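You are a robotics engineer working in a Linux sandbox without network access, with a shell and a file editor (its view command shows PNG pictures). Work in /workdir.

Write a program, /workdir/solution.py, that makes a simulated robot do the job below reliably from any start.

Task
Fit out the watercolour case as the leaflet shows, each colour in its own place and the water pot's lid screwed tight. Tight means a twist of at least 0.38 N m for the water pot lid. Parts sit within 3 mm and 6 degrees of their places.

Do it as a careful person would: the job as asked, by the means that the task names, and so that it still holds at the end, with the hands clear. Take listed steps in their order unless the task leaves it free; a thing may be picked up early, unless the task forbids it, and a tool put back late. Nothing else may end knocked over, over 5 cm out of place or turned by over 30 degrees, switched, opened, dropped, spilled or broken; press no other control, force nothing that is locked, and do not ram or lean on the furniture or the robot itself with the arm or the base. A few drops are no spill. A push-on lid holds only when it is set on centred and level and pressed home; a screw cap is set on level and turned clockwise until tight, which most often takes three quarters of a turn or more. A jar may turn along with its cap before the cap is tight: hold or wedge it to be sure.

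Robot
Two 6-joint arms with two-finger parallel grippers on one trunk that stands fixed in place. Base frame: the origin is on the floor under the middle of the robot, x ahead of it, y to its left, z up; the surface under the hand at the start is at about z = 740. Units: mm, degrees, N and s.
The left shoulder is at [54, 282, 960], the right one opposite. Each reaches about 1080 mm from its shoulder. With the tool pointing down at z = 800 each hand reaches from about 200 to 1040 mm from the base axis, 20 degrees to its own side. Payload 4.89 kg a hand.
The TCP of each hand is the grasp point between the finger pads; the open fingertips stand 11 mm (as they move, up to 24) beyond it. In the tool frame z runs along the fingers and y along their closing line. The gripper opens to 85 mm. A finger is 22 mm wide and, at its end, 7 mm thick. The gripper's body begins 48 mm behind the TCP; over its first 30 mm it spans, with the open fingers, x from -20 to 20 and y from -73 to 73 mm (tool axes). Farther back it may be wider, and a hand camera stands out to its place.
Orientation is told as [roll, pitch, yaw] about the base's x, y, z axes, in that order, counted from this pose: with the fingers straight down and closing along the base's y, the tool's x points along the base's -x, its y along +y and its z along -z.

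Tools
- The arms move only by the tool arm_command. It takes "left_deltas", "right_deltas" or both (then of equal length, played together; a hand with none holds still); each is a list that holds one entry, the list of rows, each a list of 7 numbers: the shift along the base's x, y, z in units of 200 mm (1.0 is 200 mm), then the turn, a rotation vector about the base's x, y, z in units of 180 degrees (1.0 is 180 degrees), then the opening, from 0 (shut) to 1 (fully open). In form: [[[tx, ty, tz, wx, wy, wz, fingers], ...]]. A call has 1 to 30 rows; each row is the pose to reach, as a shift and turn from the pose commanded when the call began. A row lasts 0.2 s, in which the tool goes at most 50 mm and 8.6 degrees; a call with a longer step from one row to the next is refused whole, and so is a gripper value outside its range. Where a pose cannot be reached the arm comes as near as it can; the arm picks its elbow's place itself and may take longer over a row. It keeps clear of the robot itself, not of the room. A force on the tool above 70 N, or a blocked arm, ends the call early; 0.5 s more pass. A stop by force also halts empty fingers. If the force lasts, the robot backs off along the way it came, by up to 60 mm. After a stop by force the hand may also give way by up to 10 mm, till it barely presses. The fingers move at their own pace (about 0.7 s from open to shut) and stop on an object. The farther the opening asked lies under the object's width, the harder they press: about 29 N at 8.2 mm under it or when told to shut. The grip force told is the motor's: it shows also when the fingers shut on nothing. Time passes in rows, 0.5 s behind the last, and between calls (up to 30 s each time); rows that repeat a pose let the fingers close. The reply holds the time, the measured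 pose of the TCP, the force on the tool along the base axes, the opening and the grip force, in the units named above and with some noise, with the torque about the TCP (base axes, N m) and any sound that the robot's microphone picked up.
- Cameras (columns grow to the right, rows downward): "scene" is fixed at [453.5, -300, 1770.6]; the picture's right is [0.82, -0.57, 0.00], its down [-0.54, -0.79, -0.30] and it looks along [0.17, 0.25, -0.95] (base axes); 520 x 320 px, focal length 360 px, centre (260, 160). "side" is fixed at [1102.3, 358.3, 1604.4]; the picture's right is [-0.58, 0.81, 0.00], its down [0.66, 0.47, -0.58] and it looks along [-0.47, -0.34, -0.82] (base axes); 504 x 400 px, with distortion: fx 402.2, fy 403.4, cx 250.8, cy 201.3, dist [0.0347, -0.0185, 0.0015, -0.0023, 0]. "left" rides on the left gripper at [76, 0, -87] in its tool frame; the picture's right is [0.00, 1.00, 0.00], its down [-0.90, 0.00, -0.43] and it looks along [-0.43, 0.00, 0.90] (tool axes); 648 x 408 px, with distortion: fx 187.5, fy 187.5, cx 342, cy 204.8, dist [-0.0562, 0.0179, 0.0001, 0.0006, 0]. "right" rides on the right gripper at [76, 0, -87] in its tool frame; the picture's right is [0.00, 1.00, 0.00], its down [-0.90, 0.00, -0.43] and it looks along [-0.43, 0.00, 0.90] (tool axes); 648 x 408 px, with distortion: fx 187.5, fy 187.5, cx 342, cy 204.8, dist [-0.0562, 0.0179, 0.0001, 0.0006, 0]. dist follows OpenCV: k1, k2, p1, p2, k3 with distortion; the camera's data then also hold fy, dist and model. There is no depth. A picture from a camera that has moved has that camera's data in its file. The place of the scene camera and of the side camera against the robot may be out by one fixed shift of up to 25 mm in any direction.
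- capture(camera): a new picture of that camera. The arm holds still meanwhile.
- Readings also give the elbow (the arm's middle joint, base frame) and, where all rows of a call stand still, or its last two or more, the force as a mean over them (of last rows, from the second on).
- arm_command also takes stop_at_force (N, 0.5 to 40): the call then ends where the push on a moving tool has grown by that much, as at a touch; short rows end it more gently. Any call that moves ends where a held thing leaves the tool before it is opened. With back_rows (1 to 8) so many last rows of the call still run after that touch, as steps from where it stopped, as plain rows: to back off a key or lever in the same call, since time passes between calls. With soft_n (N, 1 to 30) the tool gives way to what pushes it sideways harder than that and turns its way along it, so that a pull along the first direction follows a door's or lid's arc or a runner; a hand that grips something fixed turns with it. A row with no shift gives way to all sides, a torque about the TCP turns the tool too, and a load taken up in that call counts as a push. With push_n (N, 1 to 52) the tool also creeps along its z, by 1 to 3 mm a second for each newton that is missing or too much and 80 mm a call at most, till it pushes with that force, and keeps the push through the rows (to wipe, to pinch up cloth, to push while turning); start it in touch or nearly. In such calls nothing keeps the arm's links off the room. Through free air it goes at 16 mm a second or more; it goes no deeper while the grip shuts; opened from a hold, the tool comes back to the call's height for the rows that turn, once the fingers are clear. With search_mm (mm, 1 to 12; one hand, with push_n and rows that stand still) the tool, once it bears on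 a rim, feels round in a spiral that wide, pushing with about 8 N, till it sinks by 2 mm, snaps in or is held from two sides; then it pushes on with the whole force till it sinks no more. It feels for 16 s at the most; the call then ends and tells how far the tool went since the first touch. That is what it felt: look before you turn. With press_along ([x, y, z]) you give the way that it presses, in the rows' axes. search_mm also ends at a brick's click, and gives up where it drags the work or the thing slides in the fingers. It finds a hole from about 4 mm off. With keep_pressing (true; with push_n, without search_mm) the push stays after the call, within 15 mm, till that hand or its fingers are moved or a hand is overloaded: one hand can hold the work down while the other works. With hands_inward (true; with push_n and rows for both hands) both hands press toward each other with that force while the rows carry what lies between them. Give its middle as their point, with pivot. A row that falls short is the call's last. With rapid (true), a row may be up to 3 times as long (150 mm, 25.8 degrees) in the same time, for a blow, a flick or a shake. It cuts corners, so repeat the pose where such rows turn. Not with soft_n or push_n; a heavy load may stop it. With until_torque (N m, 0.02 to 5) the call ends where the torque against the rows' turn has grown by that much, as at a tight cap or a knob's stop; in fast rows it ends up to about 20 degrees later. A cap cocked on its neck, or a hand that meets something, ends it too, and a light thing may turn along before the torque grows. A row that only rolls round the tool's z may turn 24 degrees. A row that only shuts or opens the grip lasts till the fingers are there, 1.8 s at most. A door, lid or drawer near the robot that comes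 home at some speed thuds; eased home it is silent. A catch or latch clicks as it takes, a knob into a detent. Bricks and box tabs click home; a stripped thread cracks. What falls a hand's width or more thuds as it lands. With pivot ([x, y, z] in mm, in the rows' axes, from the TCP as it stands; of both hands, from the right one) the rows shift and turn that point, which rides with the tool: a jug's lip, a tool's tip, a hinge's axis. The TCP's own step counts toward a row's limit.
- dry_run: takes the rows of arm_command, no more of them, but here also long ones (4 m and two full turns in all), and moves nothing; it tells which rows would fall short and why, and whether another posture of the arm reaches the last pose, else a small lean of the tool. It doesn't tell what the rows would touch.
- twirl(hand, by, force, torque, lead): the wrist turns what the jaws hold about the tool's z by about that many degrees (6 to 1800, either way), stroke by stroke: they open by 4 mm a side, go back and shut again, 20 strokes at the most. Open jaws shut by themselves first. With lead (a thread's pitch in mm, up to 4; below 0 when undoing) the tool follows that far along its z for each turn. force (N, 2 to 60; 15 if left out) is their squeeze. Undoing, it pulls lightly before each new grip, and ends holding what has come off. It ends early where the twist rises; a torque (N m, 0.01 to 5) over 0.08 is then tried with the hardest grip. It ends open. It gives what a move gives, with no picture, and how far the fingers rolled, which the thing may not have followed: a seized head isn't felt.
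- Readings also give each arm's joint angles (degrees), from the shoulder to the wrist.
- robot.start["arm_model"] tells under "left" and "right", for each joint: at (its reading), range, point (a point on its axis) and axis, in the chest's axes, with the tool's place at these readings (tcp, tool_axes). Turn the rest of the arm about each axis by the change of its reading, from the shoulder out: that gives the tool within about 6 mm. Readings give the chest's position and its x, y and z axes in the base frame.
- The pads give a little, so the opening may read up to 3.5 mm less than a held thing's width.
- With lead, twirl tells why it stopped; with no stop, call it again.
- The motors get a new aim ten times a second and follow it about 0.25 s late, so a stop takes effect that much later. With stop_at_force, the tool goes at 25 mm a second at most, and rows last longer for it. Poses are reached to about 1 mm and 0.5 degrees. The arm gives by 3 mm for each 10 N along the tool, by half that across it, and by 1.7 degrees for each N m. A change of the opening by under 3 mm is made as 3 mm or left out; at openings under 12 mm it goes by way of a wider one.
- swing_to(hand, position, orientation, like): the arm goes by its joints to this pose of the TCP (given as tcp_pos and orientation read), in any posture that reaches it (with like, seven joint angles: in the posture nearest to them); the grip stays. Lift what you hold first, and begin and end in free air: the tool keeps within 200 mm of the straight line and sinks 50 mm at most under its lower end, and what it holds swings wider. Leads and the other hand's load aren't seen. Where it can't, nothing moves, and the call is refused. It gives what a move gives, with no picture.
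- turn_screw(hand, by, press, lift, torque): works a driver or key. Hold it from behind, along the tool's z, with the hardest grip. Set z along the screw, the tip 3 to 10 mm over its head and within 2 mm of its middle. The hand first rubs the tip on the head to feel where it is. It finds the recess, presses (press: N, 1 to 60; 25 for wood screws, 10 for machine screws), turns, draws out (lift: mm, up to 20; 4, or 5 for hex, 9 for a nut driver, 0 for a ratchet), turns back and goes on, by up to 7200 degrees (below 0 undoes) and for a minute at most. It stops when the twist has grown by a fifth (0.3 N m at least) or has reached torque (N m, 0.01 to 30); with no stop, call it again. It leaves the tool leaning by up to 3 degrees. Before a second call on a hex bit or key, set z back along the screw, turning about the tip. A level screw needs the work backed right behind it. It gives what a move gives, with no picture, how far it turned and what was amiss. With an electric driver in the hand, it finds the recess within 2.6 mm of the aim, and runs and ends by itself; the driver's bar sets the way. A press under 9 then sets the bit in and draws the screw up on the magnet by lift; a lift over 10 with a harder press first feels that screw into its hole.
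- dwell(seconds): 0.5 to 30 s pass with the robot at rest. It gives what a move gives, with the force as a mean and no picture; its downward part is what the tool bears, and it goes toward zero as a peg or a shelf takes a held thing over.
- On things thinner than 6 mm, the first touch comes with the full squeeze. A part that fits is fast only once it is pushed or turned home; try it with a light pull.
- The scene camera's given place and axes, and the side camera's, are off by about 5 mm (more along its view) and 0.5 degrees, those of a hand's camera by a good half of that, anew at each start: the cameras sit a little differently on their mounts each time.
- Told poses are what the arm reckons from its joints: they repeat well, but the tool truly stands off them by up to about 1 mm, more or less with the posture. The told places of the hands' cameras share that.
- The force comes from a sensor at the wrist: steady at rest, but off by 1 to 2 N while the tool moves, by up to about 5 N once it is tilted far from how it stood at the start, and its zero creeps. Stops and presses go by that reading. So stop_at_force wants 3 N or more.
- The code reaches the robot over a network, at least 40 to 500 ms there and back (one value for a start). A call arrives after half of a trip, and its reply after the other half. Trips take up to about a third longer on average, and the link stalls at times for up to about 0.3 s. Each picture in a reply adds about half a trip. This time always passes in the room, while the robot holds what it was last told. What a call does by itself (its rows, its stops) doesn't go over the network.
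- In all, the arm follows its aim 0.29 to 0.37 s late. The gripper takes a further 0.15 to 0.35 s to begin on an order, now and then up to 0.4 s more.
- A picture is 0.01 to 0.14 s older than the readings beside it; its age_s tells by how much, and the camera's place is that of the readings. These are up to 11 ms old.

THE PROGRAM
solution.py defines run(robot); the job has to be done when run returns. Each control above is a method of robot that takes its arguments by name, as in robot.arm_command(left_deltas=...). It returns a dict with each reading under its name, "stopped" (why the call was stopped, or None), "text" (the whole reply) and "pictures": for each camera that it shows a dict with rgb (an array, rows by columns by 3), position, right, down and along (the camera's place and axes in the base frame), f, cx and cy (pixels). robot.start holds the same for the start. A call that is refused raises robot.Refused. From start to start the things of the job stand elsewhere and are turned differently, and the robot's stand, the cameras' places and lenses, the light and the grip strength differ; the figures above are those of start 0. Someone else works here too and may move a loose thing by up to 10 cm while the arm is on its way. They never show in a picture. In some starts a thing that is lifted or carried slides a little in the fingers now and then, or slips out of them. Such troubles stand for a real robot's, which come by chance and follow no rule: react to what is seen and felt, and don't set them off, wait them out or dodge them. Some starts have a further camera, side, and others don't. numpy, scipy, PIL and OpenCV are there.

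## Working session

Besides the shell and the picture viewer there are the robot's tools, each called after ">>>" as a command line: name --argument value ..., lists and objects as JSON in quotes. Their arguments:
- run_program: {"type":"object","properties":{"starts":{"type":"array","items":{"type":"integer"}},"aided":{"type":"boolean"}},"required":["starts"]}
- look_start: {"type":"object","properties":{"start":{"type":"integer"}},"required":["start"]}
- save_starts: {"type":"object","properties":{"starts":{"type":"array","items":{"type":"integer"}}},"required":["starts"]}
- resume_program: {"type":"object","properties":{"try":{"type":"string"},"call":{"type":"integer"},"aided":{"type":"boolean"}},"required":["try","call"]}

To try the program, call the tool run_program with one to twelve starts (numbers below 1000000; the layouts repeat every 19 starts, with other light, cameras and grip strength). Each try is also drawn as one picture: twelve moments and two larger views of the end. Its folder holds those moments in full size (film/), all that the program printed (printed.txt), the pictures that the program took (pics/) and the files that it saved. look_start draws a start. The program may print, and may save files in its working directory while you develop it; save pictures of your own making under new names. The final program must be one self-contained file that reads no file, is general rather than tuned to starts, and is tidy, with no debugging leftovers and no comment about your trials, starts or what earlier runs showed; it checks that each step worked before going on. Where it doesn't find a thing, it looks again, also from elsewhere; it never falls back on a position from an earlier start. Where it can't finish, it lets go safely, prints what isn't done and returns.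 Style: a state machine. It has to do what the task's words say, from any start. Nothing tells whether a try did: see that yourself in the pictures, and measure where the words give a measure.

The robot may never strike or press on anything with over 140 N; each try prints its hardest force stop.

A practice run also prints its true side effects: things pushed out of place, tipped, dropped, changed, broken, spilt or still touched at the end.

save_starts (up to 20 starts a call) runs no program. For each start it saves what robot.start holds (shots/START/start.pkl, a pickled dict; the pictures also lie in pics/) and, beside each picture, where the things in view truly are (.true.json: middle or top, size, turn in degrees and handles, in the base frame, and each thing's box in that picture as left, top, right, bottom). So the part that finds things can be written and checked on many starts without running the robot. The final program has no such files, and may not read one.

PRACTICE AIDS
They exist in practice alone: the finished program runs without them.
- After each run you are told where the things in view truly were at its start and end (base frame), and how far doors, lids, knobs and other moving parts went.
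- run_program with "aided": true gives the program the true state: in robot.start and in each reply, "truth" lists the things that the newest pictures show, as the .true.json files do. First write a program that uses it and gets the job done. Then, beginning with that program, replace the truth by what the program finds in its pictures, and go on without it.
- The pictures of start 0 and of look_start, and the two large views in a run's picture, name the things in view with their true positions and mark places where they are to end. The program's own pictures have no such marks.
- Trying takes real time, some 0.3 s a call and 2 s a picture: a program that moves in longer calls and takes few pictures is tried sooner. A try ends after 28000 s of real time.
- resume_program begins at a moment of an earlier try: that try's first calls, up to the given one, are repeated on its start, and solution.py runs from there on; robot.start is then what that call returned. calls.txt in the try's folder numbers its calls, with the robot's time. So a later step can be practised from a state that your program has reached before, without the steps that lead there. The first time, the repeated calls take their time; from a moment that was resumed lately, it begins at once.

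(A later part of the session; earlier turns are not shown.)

```bash
cd /workdir && cat src/8_plan.py
```

```text
# ---------------------------------------------------------------- planning

Grip = namedtuple('Grip', 'pose width opening')
Plan = namedtuple('Plan', 'arm grip target purpose')
SEAT, LAY, NUDGE, TOPPLE = 'seat', 'lay', 'nudge', 'topple'
HOVER, RELEASE_GAP, STEEPEST = 45.0, 7.0, 60.0
THINKING_TIME = 30.0


@functools.lru_cache(maxsize=None)
def handholds(kind, seating):
    """The ways to hold a kind: the tool's poses in its frame, the widths, and how much each is disliked."""
    is_long = kind.size[0] > 100
    sides = [spin(yaw) for yaw in range(0, 360, 15 if kind.is_round else 180 if seating or is_long else 90)]
    if kind is PAN and not seating:
        sides += [turn(90 * X), turn(-90 * X)]
    most = kind.leans if seating or kind is BRUSH else 180
    depth = POT.depth if kind is SHUT_POT and not seating else kind.depth
    found = []
    for side, lean, offset, ease in itertools.product(sides, range(-most, most + 1, 5), kind.offsets, (0, 1.5)):
        along, across = np.abs(side[:3, :2]).argmax(0)
        width, aside = kind.size[across], offset * kind.size[along] * np.eye(3)[along]
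        pose = shift(aside) @ side @ turn(lean * Y) @ DOWN @ shift((depth - ease - fingertip(width)) * Z)
        found.append((pose, width, 2 * ease + 6 * abs(offset - kind.offsets[0]) + 0.2 * abs(lean) * seating
                      + 9 * (across == 2)))
    return tuple(np.array(column) for column in zip(*found))


def rolled(grip, degrees):
    """A part's attitude when rolled from upright about the closing line; if held by top and bottom, about its y."""
    closing = grip.pose[:3, 1]
    return turn(degrees * (closing if abs(closing[2]) < 0.5 else Y))


# To turn a rail over, it is pinched near one end and stood on the edge of the other; all in the rail's frame.
PINCH, HINGE = np.array([-58.0, 0, -2]), np.array([80.5, 0, -4])
END_HOLD = turn(180 * X) @ shift(PINCH[0], 0, -2.5) @ turn(-43 * Y) @ DOWN @ shift(-11, 0, -fingertip(RAIL.size[1]))
UPENDED = shift(HINGE * X) @ turn(70 * Y) @ shift(-HINGE)


def swivel(tool):
    """The way of a tool that holds a rail upended, as the rail tips down about its hinge."""
    rail = put_at(tool @ inverse(END_HOLD), 0)
    return [shift(carry(rail @ turn(-angle * Y), PINCH - HINGE) - carry(rail, PINCH - HINGE)) @ tool
            for angle in range(2, 59, 2)]


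class Planner:
    """Works out how to take a part and where to put it: into its seat, or down again in a better way."""

    def __init__(self, scene, arms, part):
        self.scene, self.arms, self.part, self.kind = scene, arms, part, part.kind
        self.obstacles = scene.obstacles(but=part)
        self.deadline = time.process_time() + THINKING_TIME

    def while_time_lasts(self, options):
        return itertools.takewhile(lambda _: time.process_time() < self.deadline, options)

    def allows(self, arm, tool, opening, width):
        return (arm.reaches(tool) and self.obstacles.clear(carry(tool, finger_points(opening, width)), 1.0)
                and self.obstacles.clear(carry(tool, palm_points(opening)), 4.0)
                and self.obstacles.clear(arm.wrist(place_of(tool), tool[:3, 2])[0], 62))

    def can_take(self, arm, grip, pose):
        tools = (pose @ grip.pose @ shift(-back * Z) for back in (0, 15, HOVER))
        return all(self.allows(arm, tool, grip.opening, grip.width) for tool in tools)

    def can_put(self, arm, grip, target):
        tool = target @ grip.pose
        return arm.reaches(shift(25 * Z) @ tool) and self.allows(arm, tool, grip.width + RELEASE_GAP, grip.width)

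    def grips(self, pose, seating):
        """Yields arms and grips for the part at this pose, the handiest first; obstacles are not heeded."""
        poses, widths, costs = handholds(self.kind, seating)
        tools = pose @ poses
        tilts = np.degrees(np.arccos(np.clip(-tools[:, 2, 2], -1, 1)))
        leans = np.degrees(np.arccos(np.clip(-poses[:, 2, 2], -1, 1)))
        costs = costs + 0.05 * tilts + 0.04 * np.abs(leans) + 6 * np.abs(tools[:, 2, 1])
        for miss in self.part.misses:
            costs = costs + 2 * (np.abs(tools - miss)[:, :3].max(1) < [0.1, 0.1, 0.1, 2]).all(1)
        options = []
        for arm in self.arms:
            turning = 3 - np.einsum('ij,nij->n', arm.aim[:3, :3], tools[:, :3, :3])
            effort = costs + 0.5 * np.sqrt(np.abs(turning)) + distance(arm.aim, pose) / 300
            options += [(effort[i] + tight, arm, Grip(poses[i], widths[i], widths[i] + gap))
                        for i in np.flatnonzero(tilts <= STEEPEST + 0.5) if arm.reaches(tools[i])
                        for gap, tight in ((14, 0), (9, 1), (6, 3))]
        for _, arm, grip in self.while_time_lasts(sorted(options, key=lambda option: option[0])):
            yield arm, grip

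    def seat_for(self, arm, grip):
        """The pose in its seat to which this arm can bring the part, or None."""
        seat, kind = self.scene.seat(self.part), self.kind
        to_be_turned = kind in (LID, SHUT_POT) and not self.part.is_tight
        if to_be_turned and arm.name != 'right' or angle_between(grip.pose[:3, 2], -Z) > kind.leans + 8:
            return None
        targets = [seat @ spin(yaw - kind.is_round * heading_of(grip.pose)) for yaw in kind.turns]
        if not kind.is_round:
            targets.sort(key=lambda target: abs(arm.roll(target @ grip.pose) - 0.5 * arm.roll(arm.aim)))
        return next((target for target in targets if self.can_put(arm, grip, target)), None)

    def is_seat_free(self):
        return any(self.seat_for(arm, grip) is not None for arm, grip in self.grips(self.scene.seat(self.part), True))

    def direct(self, pose):
        for arm, grip in self.grips(pose, True):
            target = self.seat_for(arm, grip)
            if target is not None and self.can_take(arm, grip, pose):
                return Plan(arm, grip, target, SEAT)
        return None

    def spots(self):
        """Free places on the mat, the handiest first."""
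        standing, seat = Obstacles(self.scene.standing(but=self.part)), self.scene.seat(self.part)
        places = [self.scene.station @ shift(x, y, 0) for x in range(-135, 60, 25) for y in range(-385, 386, 22)]
        rooms = np.array([standing.gap(place_of(place) + 7 * Z, 65) for place in places])
        ways = np.array([distance(place, seat) + distance(place, self.part.pose) for place in places])
        spots = []
        for i in np.argsort(0.04 * ways - rooms):
            if rooms[i] > 33 and all(distance(places[i], spot) > 45 for spot in spots):
                spots.append(places[i])
        return spots

    def rests(self, arm, grip, roll):
        """Yields ways to lay the part down, rolled so far from upright: where it is let go, and how it then lies."""
        if self.kind is RAIL and roll % 180:
            return
        floor = Obstacles([block(-900, 900, -900, 900, -900, 0)])
        for amiss in (0, 10, -10) + (20, -20) * (roll == 0 and self.kind is PAN):
            held, lying = (shift(self.kind.height(a) * Z) @ a for a in (rolled(grip, roll + amiss), rolled(grip, roll)))
            points = carry(held @ grip.pose, np.vstack([finger_points(grip.width + RELEASE_GAP, grip.width),
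                                                        palm_points(grip.width + RELEASE_GAP)]))
            if angle_between((held @ grip.pose)[:3, 2], -Z) > STEEPEST + 0.5 or not floor.clear(points, 1.0):
                continue
            for spot in self.while_time_lasts(self.spots):
                frames = sorted((spot @ spin(yaw) for yaw in range(0, 360, 30)),
                                key=lambda frame: abs(arm.roll(frame @ held @ grip.pose)))
                fitting = (frame for frame in frames
                           if self.can_put(arm, grip, frame @ held) and self.lies_free(frame @ lying))
                for frame in itertools.islice(fitting, 2):
                    yield frame @ held, frame @ lying

    def lies_free(self, pose):
        points = carry(shift(12 * Z) @ pose, skin(self.kind.body, 12.0))
        over_mat = Obstacles(moved(self.scene.station @ shift(0, 0, 20), [(MAT[0], MAT[1] + [-8, -8, 100])]))
        return self.obstacles.clear(points, 6) and not any(over_mat.clear(point, 0.1) for point in points[::3])

    def leads_on(self, pose, rolls):
        """Whether the part can be dealt with from this pose, with so many more re-layings."""
        if tilt_of(pose) > 45 and self.kind is RAIL:
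            return self.topple(pose) is not None
        if tilt_of(pose) > 45:
            return rolls > 0 and self.detour(pose, rolls - 1) is not None
        if self.part.is_doubtful() and not self.peeps(pose):
            return False
        return self.direct(pose) is not None if self.is_seat_free else not self.part.is_bound_for_seat()

    def rest_for(self, arm, grip, rolls, options=(0,)):
        for roll in options:
            for held, lying in itertools.islice(self.rests(arm, grip, roll), 30 if roll == 0 or self.kind is RAIL else 3):
                if self.leads_on(lying, rolls):
                    return held
        return None

    def detour(self, pose, rolls=2):
        """A plan to lay the part down again: upright if that can be done, else on the way to it."""
        for options in ((0,), (90, -90), (180,))[:rolls + 1]:
            takes = ((arm, grip) for arm, grip in self.grips(pose, False)
                     if any(angle_between((rolled(grip, roll) @ grip.pose)[:3, 2], -Z) < STEEPEST + 20
                            for roll in options) and self.can_take(arm, grip, pose))
            for arm, grip in itertools.islice(takes, 60):
                target = self.rest_for(arm, grip, rolls, options)
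                if target is not None:
                    return Plan(arm, grip, target, LAY)
        return None

    def topple(self, pose):
        """A plan to swing an overturned rail over by one end, and to ease it down on the other."""
        if self.kind is not RAIL or tilt_of(pose) < 135:
            return None
        for arm, end in itertools.product(sorted(self.arms, key=lambda a: distance(a.aim, pose)), (0, 180)):
            grip = Grip(spin(end) @ END_HOLD, RAIL.size[1], RAIL.size[1] + 14)
            spots = self.while_time_lasts(self.spots if self.can_take(arm, grip, pose) else ())
            for frame in (spot @ spin(yaw) for spot in spots for yaw in range(0, 360, 30)):
                target, way = frame @ UPENDED @ spin(end), swivel(frame @ UPENDED @ END_HOLD)[::-9]
                if self.can_put(arm, grip, target) and self.lies_free(frame @ shift(4 * Z)) \
                        and all(self.allows(arm, tool, grip.opening, grip.width) for tool in way):
                    return Plan(arm, grip, target, TOPPLE)
        return None

    def nudge(self, pose):
        """A plan to slide a part that the fingertips barely reach, between open jaws, to where it can be held."""
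        body, handy = skin(self.kind.body, 12.0), {}
        for arm, grip in self.grips(pose, False):
            grip = grip._replace(pose=grip.pose @ shift(-1.5 * Z))
            closing = (pose @ grip.pose)[:3, 1]
            if abs(closing[2]) > 0.3 or grip.opening > grip.width + 9 or not self.can_take(arm, grip, pose):
                continue
            for way in np.outer([25, -25], closing * [1, 1, 0]).round():
                target = shift(way) @ pose
                if tuple(way) not in handy:
                    points = carry(target, body)
                    is_borne = not any(self.obstacles.clear(point - 25 * Z, 0) for point in points)
                    handy[tuple(way)] = is_borne and self.obstacles.clear(points + 3 * Z, 2) and self.detour(target)
                if handy[tuple(way)] and self.allows(arm, target @ grip.pose, grip.opening, grip.opening):
                    return Plan(arm, grip, target, NUDGE)
        return None

    def peeps(self, pan):
        """For each free side of a flat pan, an arm and a pose from which its camera sees the rim from close by."""
        options = []
        for yaw in yaw_of(pan if pan[2, 2] > 0 else pan @ DOWN) + np.arange(0, 360, 90):
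            tool = shift(place_of(pan)) @ spin(yaw) @ shift(-45, 0, 58) @ turn(-45 * Y) @ DOWN @ shift(-CAMERA_AT)
            arms = [arm for arm in self.arms if arm.reaches(tool) and arm.room(tool, self.obstacles, 8) >= 8]
            if arms:
                options.append((min(arms, key=lambda arm: distance(arm.aim, pan)), tool))
        return sorted(options, key=lambda option: distance(option[0].aim, pan) + abs(option[0].roll(option[1])))


def route(arm, goal, ground, obstacles, load):
    """Corners of a free way to a goal: short hops go straight, a load stays low and an empty hand passes over all."""
    def raised(tool, height, back):
        lowest = carry(tool, np.vstack([hand_points(round(arm.opening)), np.reshape(load, (-1, 3))]))[:, 2].min()
        return arm.drawn_in(shift(-back, 0, max(0, ground + height - lowest)) @ tool)

    start = arm.aim
    margin = 0.8 * min(arm.room(tool, obstacles, 15, load) for tool in (start, goal)) - 0.3
    ways = [[goal]] * int(distance(start, goal) < 30 and angle_apart(start, goal) < 30)
    for height, back in ((36, 0),) * bool(len(load)) + ((50, 0), (70, 0), (100, 0), (100, 70), (150, 140), (220, 220)):
        ways.append([raised(start, height, 0), raised(start, height, back),
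                     raised(goal, height, back), raised(goal, height, 0), goal])
    for way in ways:
        way = [b for a, b in zip([start] + way, way) if not np.allclose(a, b, atol=1e-3)] or [goal]
        poses = (pose for a, b in zip([start] + way, way) for pose in arm.line(a, b, 20))
        if all(arm.reaches(pose, 6) and arm.room(pose, obstacles, 15, load) >= margin for pose in poses):
            return way
    raise Setback(f'the {arm.name} arm has no free way')


def vantage(arm, point, height, obstacles):
    """A pose from which the arm's camera looks down on a point from about this height, or None."""
    for back, up in itertools.product(range(20, 300, 30), (0, 40)):
        lean = max(0, np.degrees(np.arctan2(back, height + up)) - 15)
        tool = shift(point + [-back, 0, height + up]) @ turn(-lean * Y) @ DOWN @ shift(-CAMERA_AT)
        if arm.reaches(tool) and arm.room(tool, obstacles, 25) >= 25:
            return tool
    return None


def side_views(arm, hover, obstacles):
    """Free poses beside a hovering one, from which the camera sees the same place from another angle."""
    shifts = ((-95, 35), (-95, -35), (0, 75), (0, -75), (50, 0))
    tools = [shift(20 * Z) @ hover @ shift(x, y, 0) for x, y in shifts] + [shift(-60, 0, 40) @ hover]
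    return [tool for tool in map(arm.drawn_in, tools) if arm.reaches(tool) and arm.room(tool, obstacles, 15) >= 15]


Clamp = namedtuple('Clamp', 'pot holder headings')


def plan_clamp(planner, left, right, grip):
    """Where the right hand can hold the pot out by its lid for the left to take it, and the stroke it then has."""
    for spot, height, heading in itertools.product(planner.spots, (62, 81), (-25, -35, -45, -55, -15)):
        foot = shift(place_of(spot) + height * Z) @ spin(heading)
        pot = foot @ shift(SHUT_POT.size[2] / 2 * Z)
        holder = foot @ shift(8, 0, 18) @ turn(-65 * Y) @ DOWN @ shift(11, 0, -fingertip(36))
        turners = {yaw: put_at(spin(heading + yaw) @ DOWN, place_of(pot @ grip.pose)) for yaw in range(225, 134, -10)}
        headings = [heading + yaw for yaw, tool in turners.items()
                    if right.reaches(tool) and right.roll(tool) > 0 and right.room(tool, planner.obstacles, 8) >= 8]
        if len(headings) > 7 and all(left.reaches(tool) and left.room(tool, planner.obstacles, 8) >= 8
                                     for tool in (holder, holder @ shift(-100 * Z))):
            return Clamp(pot, holder, (headings[0], headings[-1]))
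    return None
```

```bash
cd /workdir && cat src/9_job.py
```

```text
# ---------------------------------------------------------------- the job

MOST_SETBACKS, MOST_TRIES, MOST_SEARCHES, MOST_PROBES = 40, 20, 4, 16
TWISTS = 0.53, 0.49, 0.46, 0.43  # N m: well over what is asked, less so each time that the pot turns in the left hand

# Where the left camera goes to be calibrated on the case: x, y, z, heading, roll and pitch. The right one mirrors it.
STUDY_POSES = ((-50, 20, 200, 0, 0, 0), (-20, 60, 200, -100, 0, 0), (-20, -20, 200, 70, 0, 0),
               (-130, 40, 180, -20, 0, -25), (-40, 140, 200, 0, -25, 0))


class Job:
    """The state machine: each state is a method that gives the next state, or None at the end."""

    def __init__(self, robot):
        self.arms = self.left, self.right = Arm(robot, 'left'), Arm(robot, 'right')
        self.scene = self.part = self.plan = self.lid_plan = self.clamp = self.unsure_at = None
        self.holding = False
        self.setbacks = self.searches = self.inspections = 0

    def run(self):
        state = self.set_up
        while state:
            try:
                state = state()
            except (Setback, ValueError) as setback:
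                print(f'Setback{f" with the {self.part.step.name}" if self.part else ""}: {setback}')
                self.setbacks += 1
                if self.setbacks > MOST_SETBACKS + 3:
                    break
                state = self.recover if self.scene else self.set_up
        undone = [part.step.name for part in self.scene.parts if not part.seated] if self.scene else ['everything']
        print(f'Not done: {", ".join(undone)}.' if undone else 'The case is fitted out.')

    # ------------------------------------------------------------ moving about

    def move(self, arm, goal, extra=()):
        """Takes an arm to a goal, with what it holds and round all that is known."""
        carrying = self.holding and arm is self.plan.arm
        load = carry(inverse(self.plan.grip.pose), skin(self.part.kind.body, 12.0)) if carrying else ()
        obstacles = self.scene.obstacles(but=self.part if self.holding else None, extra=extra)
        arm.go(*route(arm, goal, self.scene.station[2, 3], obstacles, load))

    def park(self, arm):
        place = shift(480, 520 * arm.side, 1050) @ DOWN
        if distance(arm.aim, place) > 10:
            self.move(arm, place) if self.scene else arm.go(place)

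    def travel(self, arm, goal):
        """Takes an arm to a goal once the other one is out of its way."""
        self.park(self.right if arm is self.left else self.left)
        self.move(arm, goal)

    def tour(self, arm, points, height):
        """Pictures of points, which are given in the station's frame."""
        views = []
        arm.opening = FULL_OPENING
        for x, y in points:
            tool = vantage(arm, carry(self.scene.station, [x, y, 0]), height, self.scene.obstacles())
            if tool is not None:
                self.travel(arm, tool)
                views.append(arm.look())
        return views

    def sweep(self, arm, height=210, offset=0):
        """Pictures of an arm's half of the table."""
        columns = 60, 190, 320, 450
        rows = [(x, y) for x, order in ((-190, 1), (-70, -1), (60, 1)) for y in columns[::order]]
        return self.tour(arm, [(x + offset / 2, arm.side * (y - offset)) for x, y in rows], height)

    def views_of(self, pose, reach, height):
        """Pictures from round a place."""
        x, y, _ = place_of(inverse(self.scene.station) @ pose)
        arm = min(self.arms, key=lambda a: np.linalg.norm(a.shoulder - place_of(pose)))
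        return self.tour(arm, [(min(x + reach * i, 90), y + 1.2 * reach * j)
                               for i, j in ((-1, -1), (-1, 1), (1, 1), (1, -1))], height)

    # ------------------------------------------------------------ finding things

    def find_case(self, arm):
        """The case's rough pose, from high over the table."""
        views = []
        for x, y in ((560, 150), (620, -40), (700, 60)):
            arm.go(shift(x, y * arm.side, 1150 + 0.5 * (x - 560)) @ DOWN @ shift(-CAMERA_AT))
            views.append(arm.look())
            guesses = spot(CASE, views, (350, 1050, -500, 500), MAT_HEIGHT, range(-180, 180, 4), 3)
            for guess in itertools.islice(guesses, 3):
                case, share = fit(CASE, guess, views, [20, 20, 6, 0.01, 0.01, 5], reaches=(5, 4, 3, 2, 2))
                if share > 0.4:
                    return put_at(case, [*case[:2, 3], MAT_HEIGHT])
        raise Setback('the case is not in sight')

    def study_case(self, arm, case):
        """Calibrates the arm's camera on the case and notes the mat's colour; gives the case and the pictures."""
        views, s = [], arm.side
        for x, y, z, heading, roll, pitch in STUDY_POSES:
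            camera = shift(place_of(case) + [x, y * s, z]) @ turn([roll * s, pitch, 0]) @ spin(heading * s) @ DOWN
            arm.go(arm.drawn_in(camera @ shift(-CAMERA_AT)))
            views.append(arm.look())
        case, arm.mount, share = calibrate(case, views)
        if share < 0.4:
            raise Setback('the case was not seen clearly')
        mat = carry(case, [[x, s * y, 0] for x in range(-160, 80, 12) for y in range(170, 410, 12)])
        arm.wood = np.median(np.vstack([sample(view.rgb, view.project(mat[view.sees(mat)])[0]) for view in views]), 0)
        for view in views:
            view.wood = arm.wood
        return case, views

    def set_up(self):
        """Finds the case, calibrates both cameras on it and surveys the table."""
        self.scene, views = None, []
        self.park(self.right)
        case = self.find_case(self.left)
        for arm in self.arms:
            if self.scene:
                self.park(self.left)
            case, pictures = self.study_case(arm, case)
            self.scene = Scene(midway(self.scene.case, case) if self.scene else case)
            views += pictures + self.sweep(arm)
        self.scene.survey(views)
        return self.choose

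    def seek(self):
        """Looks round the place of a setback, or else over the whole table, each time from elsewhere."""
        if self.unsure_at is not None:
            place, self.unsure_at = self.unsure_at, None
            views = self.views_of(place, 55, 190)
        else:
            self.searches += 1
            if self.searches == MOST_SEARCHES - 1:
                self.scene.reconsider()
            height, offset = ((190, 40), (160, -20), (220, 65))[self.searches % 3]
            views = [view for arm in self.arms for view in self.sweep(arm, height, offset)]
        self.scene.follow_case(self.scene.best_views(views, self.scene.case))
        self.scene.survey(views)
        return self.choose

    # ------------------------------------------------------------ taking a part

    def due_parts(self):
        """The leaflet's next part; but first what is in the way, and all pans that have yet to show their colour."""
        loose = [part for part in self.scene.parts if not part.seated]
        known = [part for part in loose if part.pose is not None]
        urgent = [part for part in known if part.in_the_way] \
            + [part for part in known if part.is_doubtful() and loose[0].kind is PAN]
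        return urgent or loose[:1]

    def choose(self):
        """Picks the part to deal with next, or looks round first if something is missing."""
        if self.setbacks >= MOST_SETBACKS:
            return self.finish
        if self.unsure_at is not None:
            return self.seek
        if all(part.seated for part in self.scene.parts):
            return self.inspect
        self.part = part = self.due_parts()[0]
        missing = any(other.pose is None for other in self.scene.parts)
        if self.searches < (MOST_SEARCHES if part.pose is None or part.is_miscast() else missing):
            return self.seek
        part.tries += 1
        return self.finish if part.pose is None or part.tries > MOST_TRIES else self.look

    def make_plan(self):
        """Plans the part's next move; gives the arm for it and the pose over the grip."""
        part = self.part
        ways = [Planner.direct] * part.is_bound_for_seat() + [Planner.topple, Planner.detour, Planner.nudge]
        self.plan = next(filter(None, (way(Planner(self.scene, self.arms, part), part.pose) for way in ways)), None)
        if not self.plan:
            self.unsure_at = part.pose
            self.scene.make_room(part)
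            if part.tries % 4 == 0:
                self.scene.refute(part)
            raise Setback('no way to take it')
        return self.plan.arm, part.pose @ self.plan.grip.pose @ shift(-HOVER * Z)

    def look(self):
        """Measures the part from beside and from above the place of the grip."""
        part, scene = self.part, self.scene
        arm, hover = self.make_plan()
        arm.opening, views = self.plan.grip.opening, []
        for tool in side_views(arm, hover, scene.obstacles())[:1] + [hover]:
            self.travel(arm, tool)
            views.append(arm.look())
        sighting = scene.sight(part, part.pose, views)
        if sighting.share < LEAST_SHARE + 0.07:
            self.unsure_at = part.pose
            scene.refute(part)
            raise Setback('it is not where it was seen')
        part.take(sighting)
        scene.deal_colours()
        if scene.judge(part, views) or part not in self.due_parts():
            return self.choose
        if part.is_doubtful() and tilt_of(part.pose) < 8 and Planner(scene, self.arms, part).peeps(part.pose):
            return self.peep
        taker, start = self.make_plan()
        is_there = taker is arm and distance(start, hover) < 15 and angle_apart(start, hover) < 25
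        if not is_there:
            return self.choose
        return self.nudge if self.plan.purpose == NUDGE else self.take

    def peep(self):
        """Tells a pan of pale paint from one that lies upside down; the light may hide the cake from one side."""
        pan, signs = self.part, []
        for arm, tool in Planner(self.scene, self.arms, pan).peeps(pan.pose):
            self.travel(arm, tool)
            view = arm.look()
            pose, share = fit(PAN.shape, pan.pose, [view], [1, 1, 0.01, 0.01, 0.01, 2], reaches=(6, 4, 3))
            if share > 0.2:
                signs.append(cake_sign(pose, view))
                if len(signs) > 1 or signs[0] > 1:
                    pan.cake_signs[0] = max(signs)
                if max(signs) > 1:
                    break
        if signs and not pan.shows_cake():
            pan.turn_over()
        self.scene.deal_colours()
        return self.choose

    def holds(self):
        """Whether the jaws stand at the width of the part."""
        width, kind = self.plan.grip.width, self.part.kind
        return -kind.give * kind.stretch(width) < self.plan.arm.width - width < 2.5

    def miss(self, grip, trouble):
        """Notes a grip that failed, so that another is tried next; gives the setback."""
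        self.part.misses.append(self.part.pose @ grip.pose)
        self.unsure_at = self.part.pose
        return Setback(trouble)

    def enclose(self, arm, grip):
        """Brings the open fingers down on both sides of the part."""
        tool = self.part.pose @ grip.pose
        arm.opening = grip.opening
        self.move(arm, tool @ shift((10 - HOVER) * Z))
        if arm.feel(tool, 16, 2.5, 6) and np.linalg.norm(place_of(tool - arm.pose)) > 2:
            arm.withdraw(-35 * tool[:3, 2])
            raise self.miss(grip, 'the fingers met something')

    def grasp(self, arm, grip):
        self.enclose(arm, grip)
        self.holding, kind = True, self.part.kind
        arm.set_jaws(grip.width - kind.squeeze * kind.stretch(grip.width))
        if not self.holds():
            self.let_go(arm, grip.opening)
            raise self.miss(grip, 'the grip missed')

    def nudge(self):
        """Slides the part along between the open fingers, to be taken anew."""
        part, (arm, grip, target, _) = self.part, self.plan
        self.enclose(arm, grip)
        way = place_of(target - part.pose)
        arm.feel(shift(way + unit(way) * (grip.opening - grip.width) / 2) @ arm.aim, 30, 2, 8)
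        arm.go(shift(-unit(way) * (grip.opening - grip.width) / 2) @ arm.aim)
        part.pose = put_at(part.pose, [*(arm.pose @ inverse(grip.pose))[:2, 3], part.pose[2, 3]])
        arm.withdraw(HOVER * Z)
        return self.choose

    def take(self):
        """Grips the part and lifts it; a round part is first centred by a grip across the one that counts."""
        part, (arm, grip, _, purpose) = self.part, self.plan
        if purpose == SEAT and part.kind.is_round and tilt_of(part.pose) < 3:
            planner = Planner(self.scene, self.arms, part)
            crosswise = (grip._replace(pose=spin(yaw) @ grip.pose) for yaw in (90, -90, 75, -75, 60, -60))
            for across in itertools.islice((g for g in crosswise if planner.can_take(arm, g, part.pose)), 1):
                self.grasp(arm, across)
                self.let_go(arm, across.opening)
        self.grasp(arm, grip)
        arm.withdraw(32 * Z)
        if not self.holds():
            raise Setback('it slid in the fingers')
        return self.clamp_pot if purpose == SEAT and part.kind is SHUT_POT and not part.is_tight else self.bring

    def let_go(self, arm, opening):
        arm.set_jaws(opening)
        self.holding = False
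        arm.withdraw(HOVER * Z)

    # ------------------------------------------------------------ putting it down

    def bring(self):
        """Takes the part over its target; over a seat, looks where the case now stands."""
        part, scene, (arm, grip, target, purpose) = self.part, self.scene, self.plan
        self.travel(arm, shift(25 * Z) @ target @ grip.pose)
        if not self.holds():
            raise Setback('it left the fingers')
        if purpose != SEAT:
            return self.lay if purpose == LAY else self.topple
        part.pose = arm.pose @ inverse(grip.pose)
        if not scene.follow_case([arm.look()]):
            self.unsure_at = scene.case
            raise Setback('the case is not where it was')
        self.plan = Plan(arm, grip, Planner(scene, self.arms, part).seat_for(arm, grip), SEAT)
        if self.plan.target is None:
            raise Setback('its seat is out of reach')
        if np.linalg.norm(place_of(shift(25 * Z) @ self.plan.target @ grip.pose - arm.pose)) > 12:
            part.tries += 1
            return self.bring if part.tries <= MOST_TRIES else self.recover
        return self.set_lid_on if part.kind is LID else self.seat

    def lower(self, depth):
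        """Lowers the part on its target till it touches; gives how far above the target it then is."""
        arm, grip, target, _ = self.plan
        tool = target @ grip.pose
        arm.go(shift(18 * Z) @ tool)
        arm.feel(shift(-depth * Z) @ tool, 8 + depth, 1, 4)
        return arm.pose[2, 3] - tool[2, 3]

    def lay(self):
        """Lays the part down on the mat, to be taken anew."""
        part, (arm, grip, target, _) = self.part, self.plan
        self.lower(3)
        part.pose, part.in_the_way = lying_flat(part.kind, target, [self.scene.station[2, 3]]), False
        self.let_go(arm, grip.width + RELEASE_GAP)
        return self.choose

    def topple(self):
        """Stands the rail on its far end and lowers the other one, so that it swivels in the fingers."""
        arm, grip, target, _ = self.plan
        self.lower(8)
        arm.play(swivel(arm.aim), stop_at_force=15)
        self.part.pose = self.unsure_at = target @ grip.pose @ inverse(UPENDED @ END_HOLD) @ shift(4 * Z)
        self.let_go(arm, grip.opening)
        return self.choose

    def seat(self):
        """Lowers the part into its seat; if it catches on the rim, feels round for the way in."""
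        part, (arm, grip, target, _) = self.part, self.plan
        height = self.lower(3)
        if height > 1.5:
            arm.press([arm.aim] * 3, 8, search_mm=2.5 if part.kind.is_round and height < 5 else 4)
            height = arm.pose[2, 3] - (target @ grip.pose)[2, 3]
        if height > 2.5:
            arm.withdraw(30 * Z)
            self.unsure_at = target
            raise Setback('it does not go into its seat')
        part.pose = target
        self.let_go(arm, grip.width + RELEASE_GAP)
        return self.check

    def check(self):
        """Makes sure that the part lies in its seat; a rail, which will bear the pans, is seen from all sides."""
        part, scene = self.part, self.scene
        part.seated = True
        if part.kind is RAIL or not scene.is_seated(part, [self.plan.arm.look()]):
            self.unsure_at = part.pose
            self.seek()
        if not part.seated:
            raise Setback('it does not lie in its seat')
        self.searches = 0
        return self.choose

    # ------------------------------------------------------------ the lid

    def set_lid_on(self):
        """Sets the lid on the pot; where it comes down on the rim, the tilting torque tells which way the neck is."""
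        arm, grip, target, _ = self.plan
        tool = target @ grip.pose
        arm.go(shift(18 * Z) @ tool)
        idle, rim = arm.idle_torque(), -np.inf
        for _ in range(MOST_PROBES):
            arm.go(shift(5 * Z) @ tool)
            if not arm.feel(shift(-10 * Z) @ tool, 15, 1, 4):
                arm.withdraw(35 * Z)
                self.unsure_at = target
                raise Setback('the pot is not under it')
            rim = max(rim, arm.pose[2, 3])
            lever = np.cross(Z, arm.press([arm.aim] * 6, 12) - idle)
            if arm.pose[2, 3] < max(tool[2, 3] - 4.2, rim - 3.8):
                return self.start_thread
            tool = shift(place_of(arm.pose - tool) * [1, 1, 0] + 0.7 * unit(lever)) @ tool
            arm.go(shift(4 * Z) @ arm.aim)
        return self.lift_pot

    def start_thread(self):
        """Turns the lid on while the pot stands in its ring, with the tool in line with the pot."""
        arm, grip, target, _ = self.plan
        tool = target @ grip.pose
        if distance(arm.pose, tool) > 1.8:
            arm.set_jaws(grip.opening)
            arm.go(put_at(tool, [*tool[:2, 3], arm.pose[2, 3]]))
            arm.set_jaws(grip.width - LID.squeeze)
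        arm.press([arm.aim @ spin(yaw) for yaw in np.arange(7.5, 211, 7.5)], 10)
        return self.lift_pot

    def lift_pot(self):
        """Lifts the lid; that the pot hangs on it shows when the other hand takes hold."""
        arm, grip, _, _ = self.lid_plan = self.plan
        self.part.pose = arm.pose @ inverse(grip.pose)
        self.part = self.scene.join(self.part)
        self.plan = Plan(arm, grip._replace(pose=inverse(self.part.pose) @ arm.pose), None, SEAT)
        arm.withdraw(60 * Z)
        return self.clamp_pot

    def hand_blocks(self, arm):
        return moved(arm.aim, palm_blocks(FULL_OPENING) + HOUSING + moved(inverse(self.plan.grip.pose), SHUT_POT.body))

    def clamp_pot(self):
        """The left hand takes the pot that hangs from the right."""
        left, right, grip = self.left, self.right, self.plan.grip
        left.opening = 56
        clamp = plan_clamp(Planner(self.scene, self.arms, self.part), left, right, grip)
        if not clamp:
            raise Setback('no room for both hands')
        tool = clamp.pot @ grip.pose
        self.travel(right, spin_about(tool, np.mean(clamp.headings) - heading_of(tool)))
        if not self.holds():
            raise Setback('it left the fingers')
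        self.move(left, clamp.holder @ shift(-100 * Z), self.hand_blocks(right))
        self.clamp = clamp
        if left.feel(clamp.holder, 30, 3, 6):
            raise Setback('the left fingers met something')
        left.set_jaws(0)
        if left.width < 25:
            self.unsure_at = self.scene.seat(self.part)
            self.part, self.plan = self.scene.split(self.part), self.lid_plan
            raise Setback('the pot does not hang on it')
        return self.tighten

    def tighten(self):
        """Turns the lid stroke by stroke till it is tight; where the pot turns along, the left hand grips it anew."""
        arm, (first, last) = self.right, self.clamp.headings
        place, twists = place_of(arm.aim) + 2.5 * Z, list(TWISTS)
        for stroke in range(16):
            begin, end = (shift(place - min(1.5, 0.25 * stroke) * Z) @ spin(yaw) @ DOWN for yaw in (first, last))
            arm.set_jaws(50)
            arm.go(begin)
            arm.set_jaws(0)
            if not self.holds():
                raise Setback('the lid is not between the fingers')
            slack = arm.torque[2]
            if not arm.play(arm.line(begin, end, 45, 5) + [end], until_torque=0.15):
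                continue
            for _ in range(min(11, int(wrap(heading_of(arm.aim) - last) / 2) + 1)):
                arm.play([arm.aim @ spin(2)] * 2)
                if abs(arm.torque[2] - slack) >= twists[0]:
                    self.part.is_tight = True
                    return self.hand_back
            if wrap(heading_of(arm.aim) - last) > 0:
                self.left.set_jaws(48)
                self.left.set_jaws(0)
                twists = twists[1:] or twists
        raise Setback('the lid does not get tight')

    def unclamp(self):
        self.left.set_jaws(56)
        self.left.withdraw(-100 * self.left.aim[:3, 2])
        self.clamp = None
        self.move(self.left, shift(480, 520, 1050) @ DOWN, self.hand_blocks(self.right))

    def hand_back(self):
        """The right hand takes the shut pot over, to put it back into its ring."""
        arm, clamp = self.right, self.clamp
        arm.set_jaws(50)
        arm.go(put_at(spin(np.mean(clamp.headings)) @ DOWN, place_of(arm.aim)))
        arm.set_jaws(0)
        grip = self.plan.grip._replace(pose=inverse(clamp.pot) @ arm.pose)
        self.plan = Plan(arm, grip, Planner(self.scene, self.arms, self.part).seat_for(arm, grip), SEAT)
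        self.unclamp()
        if self.plan.target is None:
            raise Setback('no way back to the ring')
        return self.bring

    # ------------------------------------------------------------ setbacks and the end

    def recover(self):
        """Lays down what is still held, or notes where it was lost; then looks round there."""
        if self.clamp:
            self.right.set_jaws(0)
            if not self.holds():
                self.left.feel(shift(-100 * Z) @ self.left.aim, 50, 2, 4)
            self.unclamp()
        if self.holding:
            part, (arm, grip, _, _) = self.part, self.plan
            arm.play([arm.aim])
            part.pose = arm.pose @ inverse(grip.pose)
            if self.holds():
                planner = Planner(self.scene, self.arms, part)
                rests = itertools.chain.from_iterable(planner.rests(arm, grip, roll) for roll in (0, 90, -90, 180))
                self.plan = Plan(arm, grip, next(rests, [None])[0], LAY)
                if self.plan.target is not None and self.setbacks <= MOST_SETBACKS + 1:
                    return self.bring
            if arm.is_laden():
                arm.feel(shift(-200 * Z) @ arm.aim, 200, 3, 4)
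            self.unsure_at, part.pose = part.pose, None
            self.let_go(arm, grip.opening)
        return self.choose

    def inspect(self):
        """Looks the whole case over once more."""
        self.part, self.unsure_at, self.inspections = None, self.scene.case, self.inspections + 1
        self.seek()
        return self.finish if all(part.seated for part in self.scene.parts) or self.inspections > 3 else self.choose

    def finish(self):
        """Takes both hands clear."""
        for arm in self.arms:
            self.park(arm)
        return None


def run(robot):
    Job(robot).run()
```

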